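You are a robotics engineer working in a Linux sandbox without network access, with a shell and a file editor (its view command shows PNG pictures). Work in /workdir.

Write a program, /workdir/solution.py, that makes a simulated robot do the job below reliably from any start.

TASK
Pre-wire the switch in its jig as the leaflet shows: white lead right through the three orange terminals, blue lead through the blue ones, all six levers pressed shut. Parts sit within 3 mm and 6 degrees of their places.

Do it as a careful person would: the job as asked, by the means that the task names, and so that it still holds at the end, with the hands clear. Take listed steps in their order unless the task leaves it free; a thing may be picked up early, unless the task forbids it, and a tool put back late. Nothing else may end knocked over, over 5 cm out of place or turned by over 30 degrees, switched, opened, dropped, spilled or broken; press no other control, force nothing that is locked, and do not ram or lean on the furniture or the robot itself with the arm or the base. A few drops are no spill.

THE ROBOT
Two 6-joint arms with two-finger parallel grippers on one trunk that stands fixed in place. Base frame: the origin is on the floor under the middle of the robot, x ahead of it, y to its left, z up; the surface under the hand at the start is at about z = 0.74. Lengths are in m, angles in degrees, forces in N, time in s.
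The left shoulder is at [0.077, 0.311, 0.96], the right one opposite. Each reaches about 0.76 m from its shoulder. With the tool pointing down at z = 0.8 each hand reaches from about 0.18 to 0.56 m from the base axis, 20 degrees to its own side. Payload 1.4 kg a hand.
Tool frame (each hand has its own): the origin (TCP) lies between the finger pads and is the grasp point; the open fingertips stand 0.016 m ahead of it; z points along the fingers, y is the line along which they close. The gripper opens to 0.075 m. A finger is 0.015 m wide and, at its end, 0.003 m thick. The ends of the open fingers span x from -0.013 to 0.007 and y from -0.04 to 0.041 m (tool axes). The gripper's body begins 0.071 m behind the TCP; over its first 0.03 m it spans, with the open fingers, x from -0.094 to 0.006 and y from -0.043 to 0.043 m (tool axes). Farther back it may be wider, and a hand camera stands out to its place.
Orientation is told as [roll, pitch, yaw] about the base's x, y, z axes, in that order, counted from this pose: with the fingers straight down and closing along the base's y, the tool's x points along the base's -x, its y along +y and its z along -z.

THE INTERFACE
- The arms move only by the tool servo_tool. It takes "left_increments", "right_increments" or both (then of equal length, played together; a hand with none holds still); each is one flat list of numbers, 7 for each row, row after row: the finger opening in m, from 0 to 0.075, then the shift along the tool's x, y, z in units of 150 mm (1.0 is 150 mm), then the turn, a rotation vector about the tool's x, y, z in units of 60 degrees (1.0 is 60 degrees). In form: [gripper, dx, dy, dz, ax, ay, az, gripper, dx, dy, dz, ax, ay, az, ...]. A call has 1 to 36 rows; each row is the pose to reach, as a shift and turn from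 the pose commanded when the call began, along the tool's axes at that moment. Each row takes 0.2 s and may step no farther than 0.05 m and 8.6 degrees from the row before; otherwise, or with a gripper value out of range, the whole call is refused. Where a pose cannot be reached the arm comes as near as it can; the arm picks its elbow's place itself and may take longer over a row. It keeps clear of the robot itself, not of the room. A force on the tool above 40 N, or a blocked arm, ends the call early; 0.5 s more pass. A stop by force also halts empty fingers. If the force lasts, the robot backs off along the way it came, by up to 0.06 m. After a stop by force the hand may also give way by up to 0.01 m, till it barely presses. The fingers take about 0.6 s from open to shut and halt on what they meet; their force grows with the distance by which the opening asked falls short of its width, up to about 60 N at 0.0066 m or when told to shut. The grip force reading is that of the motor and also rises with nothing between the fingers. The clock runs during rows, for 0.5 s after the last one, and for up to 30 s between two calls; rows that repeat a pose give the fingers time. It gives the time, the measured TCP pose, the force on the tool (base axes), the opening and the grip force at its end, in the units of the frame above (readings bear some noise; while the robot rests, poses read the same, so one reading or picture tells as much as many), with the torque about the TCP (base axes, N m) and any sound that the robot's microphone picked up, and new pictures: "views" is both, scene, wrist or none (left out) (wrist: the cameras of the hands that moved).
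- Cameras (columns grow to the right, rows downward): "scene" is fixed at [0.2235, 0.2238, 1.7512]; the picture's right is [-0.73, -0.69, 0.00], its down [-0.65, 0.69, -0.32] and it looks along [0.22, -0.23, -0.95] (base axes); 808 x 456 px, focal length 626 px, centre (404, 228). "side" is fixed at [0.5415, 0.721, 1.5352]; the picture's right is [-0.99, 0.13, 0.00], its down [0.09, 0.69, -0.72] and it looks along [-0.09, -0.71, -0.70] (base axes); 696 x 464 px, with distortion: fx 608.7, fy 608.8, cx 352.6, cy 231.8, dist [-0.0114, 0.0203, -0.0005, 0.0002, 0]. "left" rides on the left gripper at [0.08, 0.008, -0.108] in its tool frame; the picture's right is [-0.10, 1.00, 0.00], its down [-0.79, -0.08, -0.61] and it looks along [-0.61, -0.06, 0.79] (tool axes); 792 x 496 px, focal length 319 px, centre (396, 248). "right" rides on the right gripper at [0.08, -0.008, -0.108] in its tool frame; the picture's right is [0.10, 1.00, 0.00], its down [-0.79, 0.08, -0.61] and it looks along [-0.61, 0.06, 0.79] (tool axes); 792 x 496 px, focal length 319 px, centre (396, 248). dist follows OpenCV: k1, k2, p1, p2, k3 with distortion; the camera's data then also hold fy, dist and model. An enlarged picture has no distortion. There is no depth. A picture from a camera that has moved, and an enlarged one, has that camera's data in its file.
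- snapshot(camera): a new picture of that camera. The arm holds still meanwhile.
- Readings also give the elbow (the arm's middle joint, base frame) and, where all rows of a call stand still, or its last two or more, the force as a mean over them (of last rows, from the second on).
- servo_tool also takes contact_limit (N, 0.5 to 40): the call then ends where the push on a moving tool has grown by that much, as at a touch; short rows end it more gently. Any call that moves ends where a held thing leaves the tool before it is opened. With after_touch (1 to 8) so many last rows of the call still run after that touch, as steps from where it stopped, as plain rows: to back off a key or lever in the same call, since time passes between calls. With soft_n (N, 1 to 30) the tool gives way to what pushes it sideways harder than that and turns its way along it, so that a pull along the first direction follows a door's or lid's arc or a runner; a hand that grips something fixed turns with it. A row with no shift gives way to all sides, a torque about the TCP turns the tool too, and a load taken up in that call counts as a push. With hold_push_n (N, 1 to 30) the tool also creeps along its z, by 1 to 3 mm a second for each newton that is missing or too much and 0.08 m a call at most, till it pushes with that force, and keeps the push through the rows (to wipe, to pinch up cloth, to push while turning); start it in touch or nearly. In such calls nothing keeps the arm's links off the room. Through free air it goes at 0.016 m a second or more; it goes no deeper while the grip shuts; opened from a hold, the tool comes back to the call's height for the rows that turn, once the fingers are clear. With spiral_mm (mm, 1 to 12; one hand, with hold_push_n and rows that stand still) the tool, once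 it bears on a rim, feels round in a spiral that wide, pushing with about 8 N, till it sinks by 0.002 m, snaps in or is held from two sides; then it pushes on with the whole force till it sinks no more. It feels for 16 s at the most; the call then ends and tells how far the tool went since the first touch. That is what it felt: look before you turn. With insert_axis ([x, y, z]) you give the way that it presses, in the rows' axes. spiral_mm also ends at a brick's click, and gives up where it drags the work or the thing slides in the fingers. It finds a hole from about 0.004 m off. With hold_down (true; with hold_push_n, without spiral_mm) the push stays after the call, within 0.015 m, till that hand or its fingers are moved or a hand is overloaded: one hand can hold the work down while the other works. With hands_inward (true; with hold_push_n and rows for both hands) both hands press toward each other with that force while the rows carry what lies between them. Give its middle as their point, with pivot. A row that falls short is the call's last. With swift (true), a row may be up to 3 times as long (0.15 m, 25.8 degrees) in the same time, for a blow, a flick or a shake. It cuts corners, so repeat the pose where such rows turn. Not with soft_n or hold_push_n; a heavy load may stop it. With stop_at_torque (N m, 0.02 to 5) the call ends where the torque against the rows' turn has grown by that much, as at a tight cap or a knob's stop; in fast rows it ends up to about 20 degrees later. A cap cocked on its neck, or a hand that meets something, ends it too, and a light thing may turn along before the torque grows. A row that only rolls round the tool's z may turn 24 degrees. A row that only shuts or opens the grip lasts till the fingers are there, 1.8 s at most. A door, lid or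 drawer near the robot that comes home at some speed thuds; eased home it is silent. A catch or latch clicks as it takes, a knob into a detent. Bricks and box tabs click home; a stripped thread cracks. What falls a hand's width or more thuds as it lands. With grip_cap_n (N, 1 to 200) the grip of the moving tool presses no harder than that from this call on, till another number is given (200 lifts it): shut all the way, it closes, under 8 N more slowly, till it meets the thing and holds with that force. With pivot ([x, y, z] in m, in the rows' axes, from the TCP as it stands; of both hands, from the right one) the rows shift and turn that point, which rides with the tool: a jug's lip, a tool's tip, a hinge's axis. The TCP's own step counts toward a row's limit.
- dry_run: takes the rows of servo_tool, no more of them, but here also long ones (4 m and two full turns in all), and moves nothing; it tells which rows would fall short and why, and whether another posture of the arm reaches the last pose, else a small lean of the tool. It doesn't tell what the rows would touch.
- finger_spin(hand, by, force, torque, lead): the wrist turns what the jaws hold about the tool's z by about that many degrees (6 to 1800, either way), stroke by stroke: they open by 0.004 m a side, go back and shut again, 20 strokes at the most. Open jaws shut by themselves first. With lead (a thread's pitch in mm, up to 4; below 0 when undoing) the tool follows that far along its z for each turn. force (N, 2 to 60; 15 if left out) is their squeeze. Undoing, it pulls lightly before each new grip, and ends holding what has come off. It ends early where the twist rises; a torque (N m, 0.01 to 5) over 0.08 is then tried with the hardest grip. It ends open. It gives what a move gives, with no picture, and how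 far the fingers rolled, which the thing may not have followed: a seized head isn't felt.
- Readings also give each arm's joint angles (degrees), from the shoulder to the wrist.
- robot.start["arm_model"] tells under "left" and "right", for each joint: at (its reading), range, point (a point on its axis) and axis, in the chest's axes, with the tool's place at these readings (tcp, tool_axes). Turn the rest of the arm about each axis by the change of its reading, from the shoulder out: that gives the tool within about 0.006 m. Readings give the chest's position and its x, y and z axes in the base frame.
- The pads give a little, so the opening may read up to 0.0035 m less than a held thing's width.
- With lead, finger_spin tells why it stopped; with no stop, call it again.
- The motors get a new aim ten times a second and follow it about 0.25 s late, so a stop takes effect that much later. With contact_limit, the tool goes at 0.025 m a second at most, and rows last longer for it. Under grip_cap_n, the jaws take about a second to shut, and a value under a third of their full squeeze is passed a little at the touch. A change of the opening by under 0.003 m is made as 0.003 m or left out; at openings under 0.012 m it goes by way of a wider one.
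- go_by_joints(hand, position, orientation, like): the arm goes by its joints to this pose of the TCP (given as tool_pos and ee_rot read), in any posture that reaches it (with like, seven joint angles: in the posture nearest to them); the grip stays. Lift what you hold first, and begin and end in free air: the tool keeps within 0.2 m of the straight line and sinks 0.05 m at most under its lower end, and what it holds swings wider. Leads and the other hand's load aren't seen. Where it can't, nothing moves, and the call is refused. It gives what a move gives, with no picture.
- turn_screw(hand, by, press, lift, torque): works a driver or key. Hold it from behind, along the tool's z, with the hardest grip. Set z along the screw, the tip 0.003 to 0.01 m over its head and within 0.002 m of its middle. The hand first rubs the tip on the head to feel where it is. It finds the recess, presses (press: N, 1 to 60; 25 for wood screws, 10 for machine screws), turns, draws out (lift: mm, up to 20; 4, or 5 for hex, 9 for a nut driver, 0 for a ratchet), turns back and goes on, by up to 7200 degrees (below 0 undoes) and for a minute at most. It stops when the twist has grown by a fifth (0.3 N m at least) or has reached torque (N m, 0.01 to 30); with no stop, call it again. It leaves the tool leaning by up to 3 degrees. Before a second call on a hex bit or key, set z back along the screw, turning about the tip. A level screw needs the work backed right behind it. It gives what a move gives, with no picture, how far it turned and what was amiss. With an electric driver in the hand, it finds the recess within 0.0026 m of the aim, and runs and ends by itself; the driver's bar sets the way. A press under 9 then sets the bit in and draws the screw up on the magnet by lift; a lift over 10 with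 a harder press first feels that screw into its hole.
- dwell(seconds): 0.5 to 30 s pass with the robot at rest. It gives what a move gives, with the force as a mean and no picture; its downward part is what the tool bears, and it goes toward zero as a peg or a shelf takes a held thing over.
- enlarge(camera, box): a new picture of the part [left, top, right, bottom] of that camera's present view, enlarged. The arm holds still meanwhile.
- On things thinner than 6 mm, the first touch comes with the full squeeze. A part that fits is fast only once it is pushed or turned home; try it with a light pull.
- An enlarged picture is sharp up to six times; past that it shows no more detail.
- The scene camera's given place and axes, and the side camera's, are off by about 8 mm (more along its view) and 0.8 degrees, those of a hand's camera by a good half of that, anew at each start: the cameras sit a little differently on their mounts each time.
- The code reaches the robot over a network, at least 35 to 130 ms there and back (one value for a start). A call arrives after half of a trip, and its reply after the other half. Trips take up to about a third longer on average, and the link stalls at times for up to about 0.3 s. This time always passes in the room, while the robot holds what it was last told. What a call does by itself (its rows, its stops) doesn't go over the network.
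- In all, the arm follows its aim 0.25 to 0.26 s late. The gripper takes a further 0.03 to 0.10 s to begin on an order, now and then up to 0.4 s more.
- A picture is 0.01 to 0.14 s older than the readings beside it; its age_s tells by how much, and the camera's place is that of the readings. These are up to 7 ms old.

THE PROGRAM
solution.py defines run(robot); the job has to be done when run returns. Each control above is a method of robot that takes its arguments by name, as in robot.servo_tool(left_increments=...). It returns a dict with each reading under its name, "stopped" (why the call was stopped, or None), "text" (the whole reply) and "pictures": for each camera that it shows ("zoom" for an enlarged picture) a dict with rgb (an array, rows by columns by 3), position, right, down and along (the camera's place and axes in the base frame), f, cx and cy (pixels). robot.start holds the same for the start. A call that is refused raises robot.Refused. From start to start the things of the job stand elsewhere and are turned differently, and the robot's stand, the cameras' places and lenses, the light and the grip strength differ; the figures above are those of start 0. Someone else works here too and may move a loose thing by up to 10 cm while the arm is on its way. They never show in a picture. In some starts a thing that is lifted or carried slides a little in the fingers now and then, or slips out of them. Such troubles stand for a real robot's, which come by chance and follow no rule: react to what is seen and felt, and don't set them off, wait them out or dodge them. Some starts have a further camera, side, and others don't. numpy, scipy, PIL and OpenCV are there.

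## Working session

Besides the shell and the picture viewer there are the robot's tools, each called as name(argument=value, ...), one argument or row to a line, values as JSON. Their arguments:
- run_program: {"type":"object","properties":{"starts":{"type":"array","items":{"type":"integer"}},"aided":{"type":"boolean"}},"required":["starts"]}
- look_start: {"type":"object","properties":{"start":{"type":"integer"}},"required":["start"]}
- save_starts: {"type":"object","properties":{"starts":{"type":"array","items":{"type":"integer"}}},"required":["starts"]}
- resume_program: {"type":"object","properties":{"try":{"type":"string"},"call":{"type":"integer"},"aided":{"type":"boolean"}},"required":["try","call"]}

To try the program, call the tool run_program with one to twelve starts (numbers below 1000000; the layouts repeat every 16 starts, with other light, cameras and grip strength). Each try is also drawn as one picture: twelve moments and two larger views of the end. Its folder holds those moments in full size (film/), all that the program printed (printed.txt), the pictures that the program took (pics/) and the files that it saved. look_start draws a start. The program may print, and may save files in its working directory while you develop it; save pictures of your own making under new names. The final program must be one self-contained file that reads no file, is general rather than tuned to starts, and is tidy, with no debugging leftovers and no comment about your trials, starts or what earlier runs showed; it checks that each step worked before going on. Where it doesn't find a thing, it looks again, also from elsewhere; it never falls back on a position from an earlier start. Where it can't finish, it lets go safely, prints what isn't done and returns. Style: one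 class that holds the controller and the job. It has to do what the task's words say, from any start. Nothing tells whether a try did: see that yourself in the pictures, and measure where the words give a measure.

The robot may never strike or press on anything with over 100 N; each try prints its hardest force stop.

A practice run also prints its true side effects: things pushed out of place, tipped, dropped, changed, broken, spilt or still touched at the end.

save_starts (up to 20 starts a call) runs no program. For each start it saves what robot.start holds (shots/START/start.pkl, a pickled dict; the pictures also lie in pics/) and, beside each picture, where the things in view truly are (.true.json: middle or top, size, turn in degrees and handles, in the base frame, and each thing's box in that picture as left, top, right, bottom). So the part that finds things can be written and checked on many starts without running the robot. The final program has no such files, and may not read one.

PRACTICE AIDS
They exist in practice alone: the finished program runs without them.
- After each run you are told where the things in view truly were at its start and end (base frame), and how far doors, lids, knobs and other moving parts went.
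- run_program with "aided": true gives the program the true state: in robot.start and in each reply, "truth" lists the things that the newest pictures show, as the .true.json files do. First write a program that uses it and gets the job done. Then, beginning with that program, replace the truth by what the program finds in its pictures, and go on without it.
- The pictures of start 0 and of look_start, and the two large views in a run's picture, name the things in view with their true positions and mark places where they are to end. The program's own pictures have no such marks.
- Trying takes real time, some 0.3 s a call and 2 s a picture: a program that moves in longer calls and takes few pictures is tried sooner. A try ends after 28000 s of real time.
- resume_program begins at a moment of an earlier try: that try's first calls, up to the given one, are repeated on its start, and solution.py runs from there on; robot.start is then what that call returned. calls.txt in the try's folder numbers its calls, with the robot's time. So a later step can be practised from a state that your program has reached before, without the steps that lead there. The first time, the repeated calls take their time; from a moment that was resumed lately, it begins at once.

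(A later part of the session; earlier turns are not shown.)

run_program(
  starts=[560,561,562,563,564,565,566,567],
)

```text
start 560: the program ran to its end; ended at 453 s after 266 calls; force stops 0; side effects: none; picture: runs/073_start560/film.png
truly, at the start (base frame, m): lever-terminal switch middle [0.519, 0.211, 0.754], turned 152.0 degrees; white bridge lead middle [0.452, -0.14, 0.765], turned -90.0 degrees; blue bridge lead middle [0.408, -0.14, 0.765], turned -90.0 degrees; grey bell push module middle [0.42, 0.44, 0.757], turned -90.0 degrees; white socket module middle [0.42, 0.385, 0.757], turned -90.0 degrees; cream switch module middle [0.42, 0.33, 0.757], turned -90.0 degrees; red pigtail middle [0.511, 0.434, 0.788], turned -90.0 degrees; brown pigtail middle [0.511, 0.402, 0.788], turned -90.0 degrees; white pigtail middle [0.512, 0.368, 0.788], turned -90.0 degrees; blue pigtail middle [0.547, 0.434, 0.788], turned -90.0 degrees; green pigtail middle [0.547, 0.4, 0.788], turned -90.0 degrees; black pigtail middle [0.548, 0.368, 0.788], turned -90.0 degrees; yellow pigtail middle [0.548, 0.336, 0.788], turned -90.0 degrees; first blue terminal lever middle [0.506, 0.229, 0.776], turned to 60.0 degrees (shut 0.0, open 60.0); first orange terminal lever middle [0.498, 0.212, 0.776], turned to 60.0 degrees (shut 0.0, open 60.0); white face plate middle [0.44, 0.755, 0.757], turned -90.0 degrees
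truly, at the end (base frame, m): lever-terminal switch middle [0.475, 0.051, 0.772], turned -90.0 degrees; white bridge lead middle [0.485, 0.02, 0.781], turned -92.0 degrees; blue bridge lead middle [0.464, 0.02, 0.781], turned -92.0 degrees; grey bell push module middle [0.42, 0.44, 0.757], turned -90.0 degrees; white socket module middle [0.42, 0.385, 0.757], turned -90.0 degrees; cream switch module middle [0.42, 0.33, 0.757], turned -90.0 degrees; red pigtail middle [0.511, 0.434, 0.788], turned -90.0 degrees; brown pigtail middle [0.511, 0.402, 0.788], turned -90.0 degrees; white pigtail middle [0.512, 0.368, 0.788], turned -90.0 degrees; blue pigtail middle [0.547, 0.434, 0.788], turned -90.0 degrees; green pigtail middle [0.547, 0.4, 0.788], turned -90.0 degrees; black pigtail middle [0.548, 0.368, 0.788], turned -90.0 degrees; yellow pigtail middle [0.548, 0.336, 0.788], turned -90.0 degrees; first blue terminal lever middle [0.461, 0.031, 0.787], turned to 0.0 degrees (shut 0.0, open 60.0); white face plate middle [0.44, 0.755, 0.757], turned -90.0 degrees; first orange terminal lever middle [0.489, 0.031, 0.787], turned to -0.0 degrees (shut 0.0, open 60.0)
truly, parts that move: first blue terminal lever turns from 0 (shut) to 60 (open) degrees: 60 at the start, 0 to 60 on the way, 0 at the end; first orange terminal lever turns from 0 (shut) to 60 (open) degrees: 60 at the start, 0 to 60 on the way, -0 at the end; second orange terminal lever turns from 0 (shut) to 60 (open) degrees: 60 at the start, 0 to 60 on the way, -0 at the end; third orange terminal lever turns from 0 (shut) to 60 (open) degrees: 60 at the start, 0 to 60 on the way, 0 at the end; second blue terminal lever turns from 0 (shut) to 60 (open) degrees: 60 at the start, 0 to 60 on the way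, 0 at the end; third blue terminal lever turns from 0 (shut) to 60 (open) degrees: 60 at the start, 0 to 60 on the way, 0 at the end

start 561: the program ran to its end; ended at 425 s after 261 calls; force stops 0; side effects: none; picture: runs/073_start561/film.png
truly, at the start (base frame, m): lever-terminal switch middle [0.557, 0.097, 0.754], turned -2.0 degrees; white bridge lead middle [0.452, -0.24, 0.765], turned -90.0 degrees; blue bridge lead middle [0.408, -0.24, 0.765], turned -90.0 degrees; grey bell push module middle [0.42, 0.34, 0.757], turned -90.0 degrees; white socket module middle [0.42, 0.285, 0.757], turned -90.0 degrees; red pigtail middle [0.511, 0.334, 0.788], turned -90.0 degrees; brown pigtail middle [0.512, 0.302, 0.788], turned -90.0 degrees; cream switch module middle [0.42, 0.23, 0.757], turned -90.0 degrees; white pigtail middle [0.512, 0.268, 0.788], turned -90.0 degrees; blue pigtail middle [0.547, 0.333, 0.788], turned -90.0 degrees; green pigtail middle [0.547, 0.3, 0.788], turned -90.0 degrees; black pigtail middle [0.548, 0.268, 0.788], turned -90.0 degrees; yellow pigtail middle [0.548, 0.236, 0.788], turned -90.0 degrees; white face plate middle [0.44, 0.655, 0.757], turned -90.0 degrees; third orange terminal lever middle [0.537, 0.107, 0.776], turned to 60.0 degrees (shut 0.0, open 60.0)
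truly, at the end (base frame, m): lever-terminal switch middle [0.476, -0.049, 0.772], turned -90.0 degrees; white bridge lead middle [0.487, -0.08, 0.781], turned -89.0 degrees; blue bridge lead middle [0.465, -0.08, 0.781], turned -91.0 degrees; grey bell push module middle [0.42, 0.34, 0.757], turned -90.0 degrees; white socket module middle [0.42, 0.285, 0.757], turned -90.0 degrees; red pigtail middle [0.511, 0.334, 0.788], turned -90.0 degrees; cream switch module middle [0.42, 0.23, 0.757], turned -90.0 degrees; white face plate middle [0.44, 0.655, 0.757], turned -90.0 degrees; brown pigtail middle [0.512, 0.302, 0.788], turned -90.0 degrees; first blue terminal lever middle [0.462, -0.069, 0.787], turned to 0.0 degrees (shut 0.0, open 60.0); blue pigtail middle [0.547, 0.333, 0.788], turned -90.0 degrees; white pigtail middle [0.512, 0.268, 0.788], turned -90.0 degrees; second blue terminal lever middle [0.462, -0.05, 0.787], turned to 0.0 degrees (shut 0.0, open 60.0); first orange terminal lever middle [0.489, -0.069, 0.787], turned to -0.0 degrees (shut 0.0, open 60.0); green pigtail middle [0.547, 0.3, 0.788], turned -90.0 degrees; third blue terminal lever middle [0.462, -0.03, 0.787], turned to 0.0 degrees (shut 0.0, open 60.0)
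truly, parts that move: third orange terminal lever turns from 0 (shut) to 60 (open) degrees: 60 at the start, 0 to 60 on the way, -0 at the end; third blue terminal lever turns from 0 (shut) to 60 (open) degrees: 60 at the start, 0 to 60 on the way, 0 at the end; second blue terminal lever turns from 0 (shut) to 60 (open) degrees: 60 at the start, 0 to 60 on the way, 0 at the end; second orange terminal lever turns from 0 (shut) to 60 (open) degrees: 60 at the start, 0 to 60 on the way, -0 at the end; first blue terminal lever turns from 0 (shut) to 60 (open) degrees: 60 at the start, 0 to 60 on the way, 0 at the end; first orange terminal lever turns from 0 (shut) to 60 (open) degrees: 60 at the start, 0 to 60 on the way, -0 at the end

start 562: the program ran to its end; ended at 416 s after 253 calls; force stops 0; side effects: none; picture: runs/073_start562/film.png
truly, at the start (base frame, m): lever-terminal switch middle [0.438, 0.061, 0.754], turned 129.0 degrees; white bridge lead middle [0.452, -0.29, 0.765], turned -90.0 degrees; blue bridge lead middle [0.408, -0.29, 0.765], turned -90.0 degrees; grey bell push module middle [0.42, 0.29, 0.757], turned -90.0 degrees; white socket module middle [0.42, 0.235, 0.757], turned -90.0 degrees; red pigtail middle [0.511, 0.284, 0.788], turned -90.0 degrees; brown pigtail middle [0.512, 0.252, 0.788], turned -90.0 degrees; cream switch module middle [0.42, 0.18, 0.757], turned -90.0 degrees; blue pigtail middle [0.547, 0.283, 0.788], turned -90.0 degrees; white pigtail middle [0.512, 0.218, 0.788], turned -90.0 degrees; green pigtail middle [0.547, 0.25, 0.788], turned -90.0 degrees; white face plate middle [0.44, 0.605, 0.757], turned -90.0 degrees; black pigtail middle [0.548, 0.218, 0.788], turned -90.0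 degrees; yellow pigtail middle [0.548, 0.186, 0.788], turned -90.0 degrees; first blue terminal lever middle [0.433, 0.082, 0.776], turned to 60.0 degrees (shut 0.0, open 60.0); first orange terminal lever middle [0.418, 0.071, 0.776], turned to 60.0 degrees (shut 0.0, open 60.0)
truly, at the end (base frame, m): lever-terminal switch middle [0.475, -0.1, 0.772], turned -90.0 degrees; white bridge lead middle [0.486, -0.13, 0.781], turned -91.0 degrees; blue bridge lead middle [0.464, -0.13, 0.781], turned -91.0 degrees; grey bell push module middle [0.42, 0.29, 0.757], turned -90.0 degrees; first blue terminal lever middle [0.462, -0.119, 0.787], turned to 0.0 degrees (shut 0.0, open 60.0); white face plate middle [0.44, 0.605, 0.757], turned -90.0 degrees; second blue terminal lever middle [0.462, -0.1, 0.787], turned to 0.0 degrees (shut 0.0, open 60.0); first orange terminal lever middle [0.489, -0.119, 0.787], turned to -0.0 degrees (shut 0.0, open 60.0); white socket module middle [0.42, 0.235, 0.757], turned -90.0 degrees; third blue terminal lever middle [0.462, -0.08, 0.787], turned to 0.0 degrees (shut 0.0, open 60.0); second orange terminal lever middle [0.489, -0.1, 0.787], turned to -0.0 degrees (shut 0.0, open 60.0); red pigtail middle [0.511, 0.284, 0.788], turned -90.0 degrees; third orange terminal lever middle [0.489, -0.08, 0.787], turned to 0.0 degrees (shut 0.0, open 60.0); brown pigtail middle [0.512, 0.252, 0.788], turned -90.0 degrees; cream switch module middle [0.42, 0.18, 0.757], turned -90.0 degrees; blue pigtail middle [0.547, 0.283, 0.788], turned -90.0 degrees
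truly, parts that move: first blue terminal lever turns from 0 (shut) to 60 (open) degrees: 60 at the start, 0 to 60 on the way, 0 at the end; first orange terminal lever turns from 0 (shut) to 60 (open) degrees: 60 at the start, 0 to 60 on the way, -0 at the end; third orange terminal lever turns from 0 (shut) to 60 (open) degrees: 60 at the start, 0 to 60 on the way, 0 at the end; second orange terminal lever turns from 0 (shut) to 60 (open) degrees: 60 at the start, 0 to 60 on the way, -0 at the end; third blue terminal lever turns from 0 (shut) to 60 (open) degrees: 60 at the start, 0 to 60 on the way, 0 at the end; second blue terminal lever turns from 0 (shut) to 60 (open) degrees: 60 at the start, 0 to 60 on the way, 0 at the end

start 563: the program ran to its end; ended at 431 s after 263 calls; force stops 0; side effects: none; picture: runs/073_start563/film.png
truly, at the start (base frame, m): lever-terminal switch middle [0.497, 0.184, 0.754], turned -147.0 degrees; white bridge lead middle [0.502, -0.19, 0.765], turned -90.0 degrees; blue bridge lead middle [0.458, -0.19, 0.765], turned -90.0 degrees; grey bell push module middle [0.47, 0.39, 0.757], turned -90.0 degrees; white socket module middle [0.47, 0.335, 0.757], turned -90.0 degrees; cream switch module middle [0.47, 0.28, 0.757], turned -90.0 degrees; red pigtail middle [0.561, 0.384, 0.788], turned -90.0 degrees; brown pigtail middle [0.562, 0.352, 0.788], turned -90.0 degrees; white pigtail middle [0.562, 0.318, 0.788], turned -90.0 degrees; blue pigtail middle [0.597, 0.383, 0.788], turned -90.0 degrees; green pigtail middle [0.597, 0.35, 0.788], turned -90.0 degrees; first blue terminal lever middle [0.475, 0.182, 0.776], turned to 60.0 degrees (shut 0.0, open 60.0); second blue terminal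 lever middle [0.492, 0.192, 0.776], turned to 60.0 degrees (shut 0.0, open 60.0); third blue terminal lever middle [0.508, 0.203, 0.776], turned to 60.0 degrees (shut 0.0, open 60.0); black pigtail middle [0.598, 0.318, 0.788], turned -90.0 degrees; first orange terminal lever middle [0.486, 0.166, 0.776], turned to 60.0 degrees (shut 0.0, open 60.0)
truly, at the end (base frame, m): lever-terminal switch middle [0.525, 0.0, 0.772], turned -89.0 degrees; white bridge lead middle [0.536, -0.031, 0.781], turned -90.0 degrees; blue bridge lead middle [0.515, -0.031, 0.781], turned -89.0 degrees; grey bell push module middle [0.47, 0.39, 0.757], turned -90.0 degrees; white socket module middle [0.47, 0.335, 0.757], turned -90.0 degrees; cream switch module middle [0.47, 0.28, 0.757], turned -90.0 degrees; red pigtail middle [0.561, 0.384, 0.788], turned -90.0 degrees; brown pigtail middle [0.562, 0.352, 0.788], turned -90.0 degrees; white pigtail middle [0.562, 0.318, 0.788], turned -90.0 degrees; blue pigtail middle [0.597, 0.383, 0.788], turned -90.0 degrees; green pigtail middle [0.597, 0.35, 0.788], turned -90.0 degrees; white face plate middle [0.49, 0.705, 0.757], turned -90.0 degrees; first blue terminal lever middle [0.511, -0.02, 0.787], turned to 0.0 degrees (shut 0.0, open 60.0); black pigtail middle [0.598, 0.318, 0.788], turned -90.0 degrees; second blue terminal lever middle [0.511, -0.001, 0.787], turned to 0.3 degrees (shut 0.0, open 60.0); yellow pigtail middle [0.598, 0.286, 0.788], turned -90.0 degrees
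truly, parts that move: first blue terminal lever turns from 0 (shut) to 60 (open) degrees: 60 at the start, 0 to 60 on the way, 0 at the end; second blue terminal lever turns from 0 (shut) to 60 (open) degrees: 60 at the start, 0 to 60 on the way, 0.3 at the end; third blue terminal lever turns from 0 (shut) to 60 (open) degrees: 60 at the start, 0 to 60 on the way, 0 at the end; first orange terminal lever turns from 0 (shut) to 60 (open) degrees: 60 at the start, 0 to 60 on the way, -0 at the end; second orange terminal lever turns from 0 (shut) to 60 (open) degrees: 60 at the start, 0 to 60 on the way, -0 at the end; third orange terminal lever turns from 0 (shut) to 60 (open) degrees: 60 at the start, 0 to 60 on the way, 0 at the end

start 564: the program ran to its end; ended at 388 s after 238 calls; force stops 0; side effects: none; picture: runs/073_start564/film.png
truly, at the start (base frame, m): lever-terminal switch middle [0.504, 0.208, 0.754], turned -54.0 degrees; white bridge lead middle [0.502, -0.14, 0.765], turned -90.0 degrees; blue bridge lead middle [0.458, -0.14, 0.765], turned -90.0 degrees; grey bell push module middle [0.47, 0.44, 0.757], turned -90.0 degrees; white socket module middle [0.47, 0.385, 0.757], turned -90.0 degrees; cream switch module middle [0.47, 0.33, 0.757], turned -90.0 degrees; red pigtail middle [0.561, 0.434, 0.788], turned -90.0 degrees; brown pigtail middle [0.562, 0.402, 0.788], turned -90.0 degrees; white pigtail middle [0.562, 0.368, 0.788], turned -90.0 degrees; blue pigtail middle [0.597, 0.433, 0.788], turned -90.0 degrees; third blue terminal lever middle [0.485, 0.218, 0.776], turned to 60.0 degrees (shut 0.0, open 60.0); third orange terminal lever middle [0.5, 0.229, 0.776], turned to 60.0 degrees (shut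 0.0, open 60.0); green pigtail middle [0.597, 0.4, 0.788], turned -90.0 degrees; black pigtail middle [0.598, 0.368, 0.788], turned -90.0 degrees; second blue terminal lever middle [0.496, 0.202, 0.776], turned to 60.0 degrees (shut 0.0, open 60.0); yellow pigtail middle [0.598, 0.336, 0.788], turned -90.0 degrees
truly, at the end (base frame, m): lever-terminal switch middle [0.524, 0.051, 0.772], turned -90.0 degrees; white bridge lead middle [0.535, 0.02, 0.781], turned -91.0 degrees; blue bridge lead middle [0.514, 0.02, 0.781], turned -90.0 degrees; grey bell push module middle [0.47, 0.44, 0.757], turned -90.0 degrees; white socket module middle [0.47, 0.385, 0.757], turned -90.0 degrees; cream switch module middle [0.47, 0.33, 0.757], turned -90.0 degrees; red pigtail middle [0.561, 0.434, 0.788], turned -90.0 degrees; brown pigtail middle [0.562, 0.402, 0.788], turned -90.0 degrees; white pigtail middle [0.562, 0.368, 0.788], turned -90.0 degrees; blue pigtail middle [0.597, 0.433, 0.788], turned -90.0 degrees; green pigtail middle [0.597, 0.4, 0.788], turned -90.0 degrees; black pigtail middle [0.598, 0.368, 0.788], turned -90.0 degrees; yellow pigtail middle [0.598, 0.336, 0.788], turned -90.0 degrees; white face plate middle [0.49, 0.755, 0.757], turned -90.0 degrees; first blue terminal lever middle [0.511, 0.031, 0.787], turned to 0.0 degrees (shut 0.0, open 60.0)
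truly, parts that move: third blue terminal lever turns from 0 (shut) to 60 (open) degrees: 60 at the start, 0 to 60 on the way, 0.3 at the end; third orange terminal lever turns from 0 (shut) to 60 (open) degrees: 60 at the start, 0 to 60 on the way, 0 at the end; second blue terminal lever turns from 0 (shut) to 60 (open) degrees: 60 at the start, 0 to 60 on the way, 0 at the end; second orange terminal lever turns from 0 (shut) to 60 (open) degrees: 60 at the start, 0 to 60 on the way, -0 at the end; first blue terminal lever turns from 0 (shut) to 60 (open) degrees: 60 at the start, 0 to 60 on the way, 0 at the end; first orange terminal lever turns from 0 (shut) to 60 (open) degrees: 60 at the start, 0 to 60 on the way, -0 at the end

start 565: the program ran to its end; ended at 459 s after 267 calls; force stops 0; side effects: none; picture: runs/073_start565/film.png
truly, at the start (base frame, m): lever-terminal switch middle [0.423, 0.184, 0.754], turned 98.0 degrees; white bridge lead middle [0.452, -0.19, 0.765], turned -90.0 degrees; blue bridge lead middle [0.408, -0.19, 0.765], turned -90.0 degrees; grey bell push module middle [0.42, 0.39, 0.757], turned -90.0 degrees; white socket module middle [0.42, 0.335, 0.757], turned -90.0 degrees; cream switch module middle [0.42, 0.28, 0.757], turned -90.0 degrees; red pigtail middle [0.511, 0.384, 0.788], turned -90.0 degrees; brown pigtail middle [0.512, 0.352, 0.788], turned -90.0 degrees; white pigtail middle [0.512, 0.318, 0.788], turned -90.0 degrees; blue pigtail middle [0.547, 0.383, 0.788], turned -90.0 degrees; first orange terminal lever middle [0.411, 0.202, 0.776], turned to 60.0 degrees (shut 0.0, open 60.0); green pigtail middle [0.547, 0.35, 0.788], turned -90.0 degrees; first blue terminal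 lever middle [0.43, 0.205, 0.776], turned to 60.0 degrees (shut 0.0, open 60.0); second orange terminal lever middle [0.414, 0.183, 0.776], turned to 60.0 degrees (shut 0.0, open 60.0); black pigtail middle [0.548, 0.318, 0.788], turned -90.0 degrees; second blue terminal lever middle [0.432, 0.185, 0.776], turned to 60.0 degrees (shut 0.0, open 60.0)
truly, at the end (base frame, m): lever-terminal switch middle [0.475, 0.0, 0.772], turned -90.0 degrees; white bridge lead middle [0.486, -0.031, 0.781], turned -90.0 degrees; blue bridge lead middle [0.464, -0.031, 0.781], turned -90.0 degrees; grey bell push module middle [0.42, 0.39, 0.757], turned -90.0 degrees; white socket module middle [0.42, 0.335, 0.757], turned -90.0 degrees; cream switch module middle [0.42, 0.28, 0.757], turned -90.0 degrees; red pigtail middle [0.511, 0.384, 0.788], turned -90.0 degrees; brown pigtail middle [0.512, 0.352, 0.788], turned -90.0 degrees; white pigtail middle [0.512, 0.318, 0.788], turned -90.0 degrees; blue pigtail middle [0.547, 0.383, 0.788], turned -90.0 degrees; green pigtail middle [0.547, 0.35, 0.788], turned -90.0 degrees; first blue terminal lever middle [0.462, -0.02, 0.787], turned to 0.0 degrees (shut 0.0, open 60.0); black pigtail middle [0.548, 0.318, 0.788], turned -90.0 degrees; white face plate middle [0.44, 0.705, 0.757], turned -90.0 degrees; yellow pigtail middle [0.548, 0.286, 0.788], turned -90.0 degrees; second blue terminal lever middle [0.461, -0.001, 0.787], turned to 0.0 degrees (shut 0.0, open 60.0)
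truly, parts that move: first orange terminal lever turns from 0 (shut) to 60 (open) degrees: 60 at the start, 0 to 60 on the way, -0 at the end; first blue terminal lever turns from 0 (shut) to 60 (open) degrees: 60 at the start, 0 to 60 on the way, 0 at the end; second orange terminal lever turns from 0 (shut) to 60 (open) degrees: 60 at the start, 0 to 60 on the way, -0 at the end; second blue terminal lever turns from 0 (shut) to 60 (open) degrees: 60 at the start, 0 to 60 on the way, 0 at the end; third orange terminal lever turns from 0 (shut) to 60 (open) degrees: 60 at the start, 0 to 60 on the way, -0 at the end; third blue terminal lever turns from 0 (shut) to 60 (open) degrees: 60 at the start, 0 to 60 on the way, 0 at the end

start 566: the program ran to its end; ended at 446 s after 266 calls; force stops 0; side effects: none; picture: runs/073_start566/film.png
truly, at the start (base frame, m): lever-terminal switch middle [0.568, 0.193, 0.754], turned 163.0 degrees; white bridge lead middle [0.502, -0.19, 0.765], turned -90.0 degrees; blue bridge lead middle [0.458, -0.19, 0.765], turned -90.0 degrees; grey bell push module middle [0.47, 0.39, 0.757], turned -90.0 degrees; white socket module middle [0.47, 0.335, 0.757], turned -90.0 degrees; cream switch module middle [0.47, 0.28, 0.757], turned -90.0 degrees; red pigtail middle [0.561, 0.384, 0.788], turned -90.0 degrees; brown pigtail middle [0.562, 0.352, 0.788], turned -90.0 degrees; white pigtail middle [0.562, 0.318, 0.788], turned -90.0 degrees; blue pigtail middle [0.597, 0.383, 0.788], turned -90.0 degrees; green pigtail middle [0.597, 0.35, 0.788], turned -90.0 degrees; black pigtail middle [0.598, 0.318, 0.788], turned -90.0 degrees; yellow pigtail middle [0.598, 0.286, 0.788], turned -90.0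 degrees; white face plate middle [0.49, 0.705, 0.757], turned -90.0 degrees; first blue terminal lever middle [0.552, 0.207, 0.776], turned to 60.0 degrees (shut 0.0, open 60.0); first orange terminal lever middle [0.546, 0.189, 0.776], turned to 60.0 degrees (shut 0.0, open 60.0)
truly, at the end (base frame, m): lever-terminal switch middle [0.525, 0.001, 0.772], turned -90.0 degrees; white bridge lead middle [0.536, -0.03, 0.781], turned -91.0 degrees; blue bridge lead middle [0.514, -0.03, 0.781], turned -91.0 degrees; grey bell push module middle [0.47, 0.39, 0.757], turned -90.0 degrees; white socket module middle [0.47, 0.335, 0.757], turned -90.0 degrees; cream switch module middle [0.47, 0.28, 0.757], turned -90.0 degrees; red pigtail middle [0.561, 0.384, 0.788], turned -90.0 degrees; brown pigtail middle [0.562, 0.352, 0.788], turned -90.0 degrees; white pigtail middle [0.562, 0.318, 0.788], turned -90.0 degrees; blue pigtail middle [0.597, 0.383, 0.788], turned -90.0 degrees; green pigtail middle [0.597, 0.35, 0.788], turned -90.0 degrees; first blue terminal lever middle [0.512, -0.019, 0.787], turned to 0.0 degrees (shut 0.0, open 60.0); white face plate middle [0.49, 0.705, 0.757], turned -90.0 degrees; black pigtail middle [0.598, 0.318, 0.788], turned -90.0 degrees; second blue terminal lever middle [0.512, 0.001, 0.787], turned to 0.0 degrees (shut 0.0, open 60.0); first orange terminal lever middle [0.539, -0.019, 0.787], turned to -0.0 degrees (shut 0.0, open 60.0)
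truly, parts that move: first blue terminal lever turns from 0 (shut) to 60 (open) degrees: 60 at the start, 0 to 60 on the way, 0 at the end; first orange terminal lever turns from 0 (shut) to 60 (open) degrees: 60 at the start, 0 to 60 on the way, -0 at the end; second orange terminal lever turns from 0 (shut) to 60 (open) degrees: 60 at the start, 0 to 60 on the way, -0 at the end; third orange terminal lever turns from 0 (shut) to 60 (open) degrees: 60 at the start, 0 to 60 on the way, 0 at the end; second blue terminal lever turns from 0 (shut) to 60 (open) degrees: 60 at the start, 0 to 60 on the way, 0 at the end; third blue terminal lever turns from 0 (shut) to 60 (open) degrees: 60 at the start, 0 to 60 on the way, 0 at the end

start 567: the program ran to its end; ended at 446 s after 257 calls; force stops 0; side effects: none; picture: runs/073_start567/film.png
truly, at the start (base frame, m): lever-terminal switch middle [0.509, 0.111, 0.754], turned 69.0 degrees; white bridge lead middle [0.502, -0.24, 0.765], turned -90.0 degrees; blue bridge lead middle [0.458, -0.24, 0.765], turned -90.0 degrees; grey bell push module middle [0.47, 0.34, 0.757], turned -90.0 degrees; white socket module middle [0.47, 0.285, 0.757], turned -90.0 degrees; cream switch module middle [0.47, 0.23, 0.757], turned -90.0 degrees; red pigtail middle [0.561, 0.334, 0.788], turned -90.0 degrees; brown pigtail middle [0.562, 0.302, 0.788], turned -90.0 degrees; white pigtail middle [0.562, 0.268, 0.788], turned -90.0 degrees; blue pigtail middle [0.597, 0.333, 0.788], turned -90.0 degrees; green pigtail middle [0.597, 0.3, 0.788], turned -90.0 degrees; white face plate middle [0.49, 0.655, 0.757], turned -90.0 degrees; black pigtail middle [0.598, 0.268, 0.788], turned -90.0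 degrees; yellow pigtail middle [0.598, 0.236, 0.788], turned -90.0 degrees; first orange terminal lever middle [0.507, 0.133, 0.776], turned to 60.0 degrees (shut 0.0, open 60.0); second orange terminal lever middle [0.5, 0.114, 0.776], turned to 60.0 degrees (shut 0.0, open 60.0)
truly, at the end (base frame, m): lever-terminal switch middle [0.525, -0.05, 0.772], turned -89.0 degrees; white bridge lead middle [0.537, -0.081, 0.781], turned -89.0 degrees; blue bridge lead middle [0.514, -0.081, 0.781], turned -90.0 degrees; grey bell push module middle [0.47, 0.34, 0.757], turned -90.0 degrees; white socket module middle [0.47, 0.285, 0.757], turned -90.0 degrees; white face plate middle [0.49, 0.655, 0.757], turned -90.0 degrees; cream switch module middle [0.47, 0.23, 0.757], turned -90.0 degrees; first blue terminal lever middle [0.512, -0.07, 0.787], turned to 0.0 degrees (shut 0.0, open 60.0); red pigtail middle [0.561, 0.334, 0.788], turned -90.0 degrees; second blue terminal lever middle [0.511, -0.051, 0.787], turned to 0.0 degrees (shut 0.0, open 60.0); brown pigtail middle [0.562, 0.302, 0.788], turned -90.0 degrees; first orange terminal lever middle [0.539, -0.07, 0.787], turned to -0.0 degrees (shut 0.0, open 60.0); third blue terminal lever middle [0.511, -0.031, 0.787], turned to 0.0 degrees (shut 0.0, open 60.0); white pigtail middle [0.562, 0.268, 0.788], turned -90.0 degrees; second orange terminal lever middle [0.539, -0.05, 0.787], turned to -0.0 degrees (shut 0.0, open 60.0); blue pigtail middle [0.597, 0.333, 0.788], turned -90.0 degrees
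truly, parts that move: first orange terminal lever turns from 0 (shut) to 60 (open) degrees: 60 at the start, 0 to 60 on the way, -0 at the end; second orange terminal lever turns from 0 (shut) to 60 (open) degrees: 60 at the start, 0 to 60 on the way, -0 at the end; third orange terminal lever turns from 0 (shut) to 60 (open) degrees: 60 at the start, 0 to 60 on the way, 0 at the end; third blue terminal lever turns from 0 (shut) to 60 (open) degrees: 60 at the start, 0 to 60 on the way, 0 at the end; second blue terminal lever turns from 0 (shut) to 60 (open) degrees: 60 at the start, 0 to 60 on the way, 0 at the end; first blue terminal lever turns from 0 (shut) to 60 (open) degrees: 60 at the start, 0 to 60 on the way, 0 at the end
```

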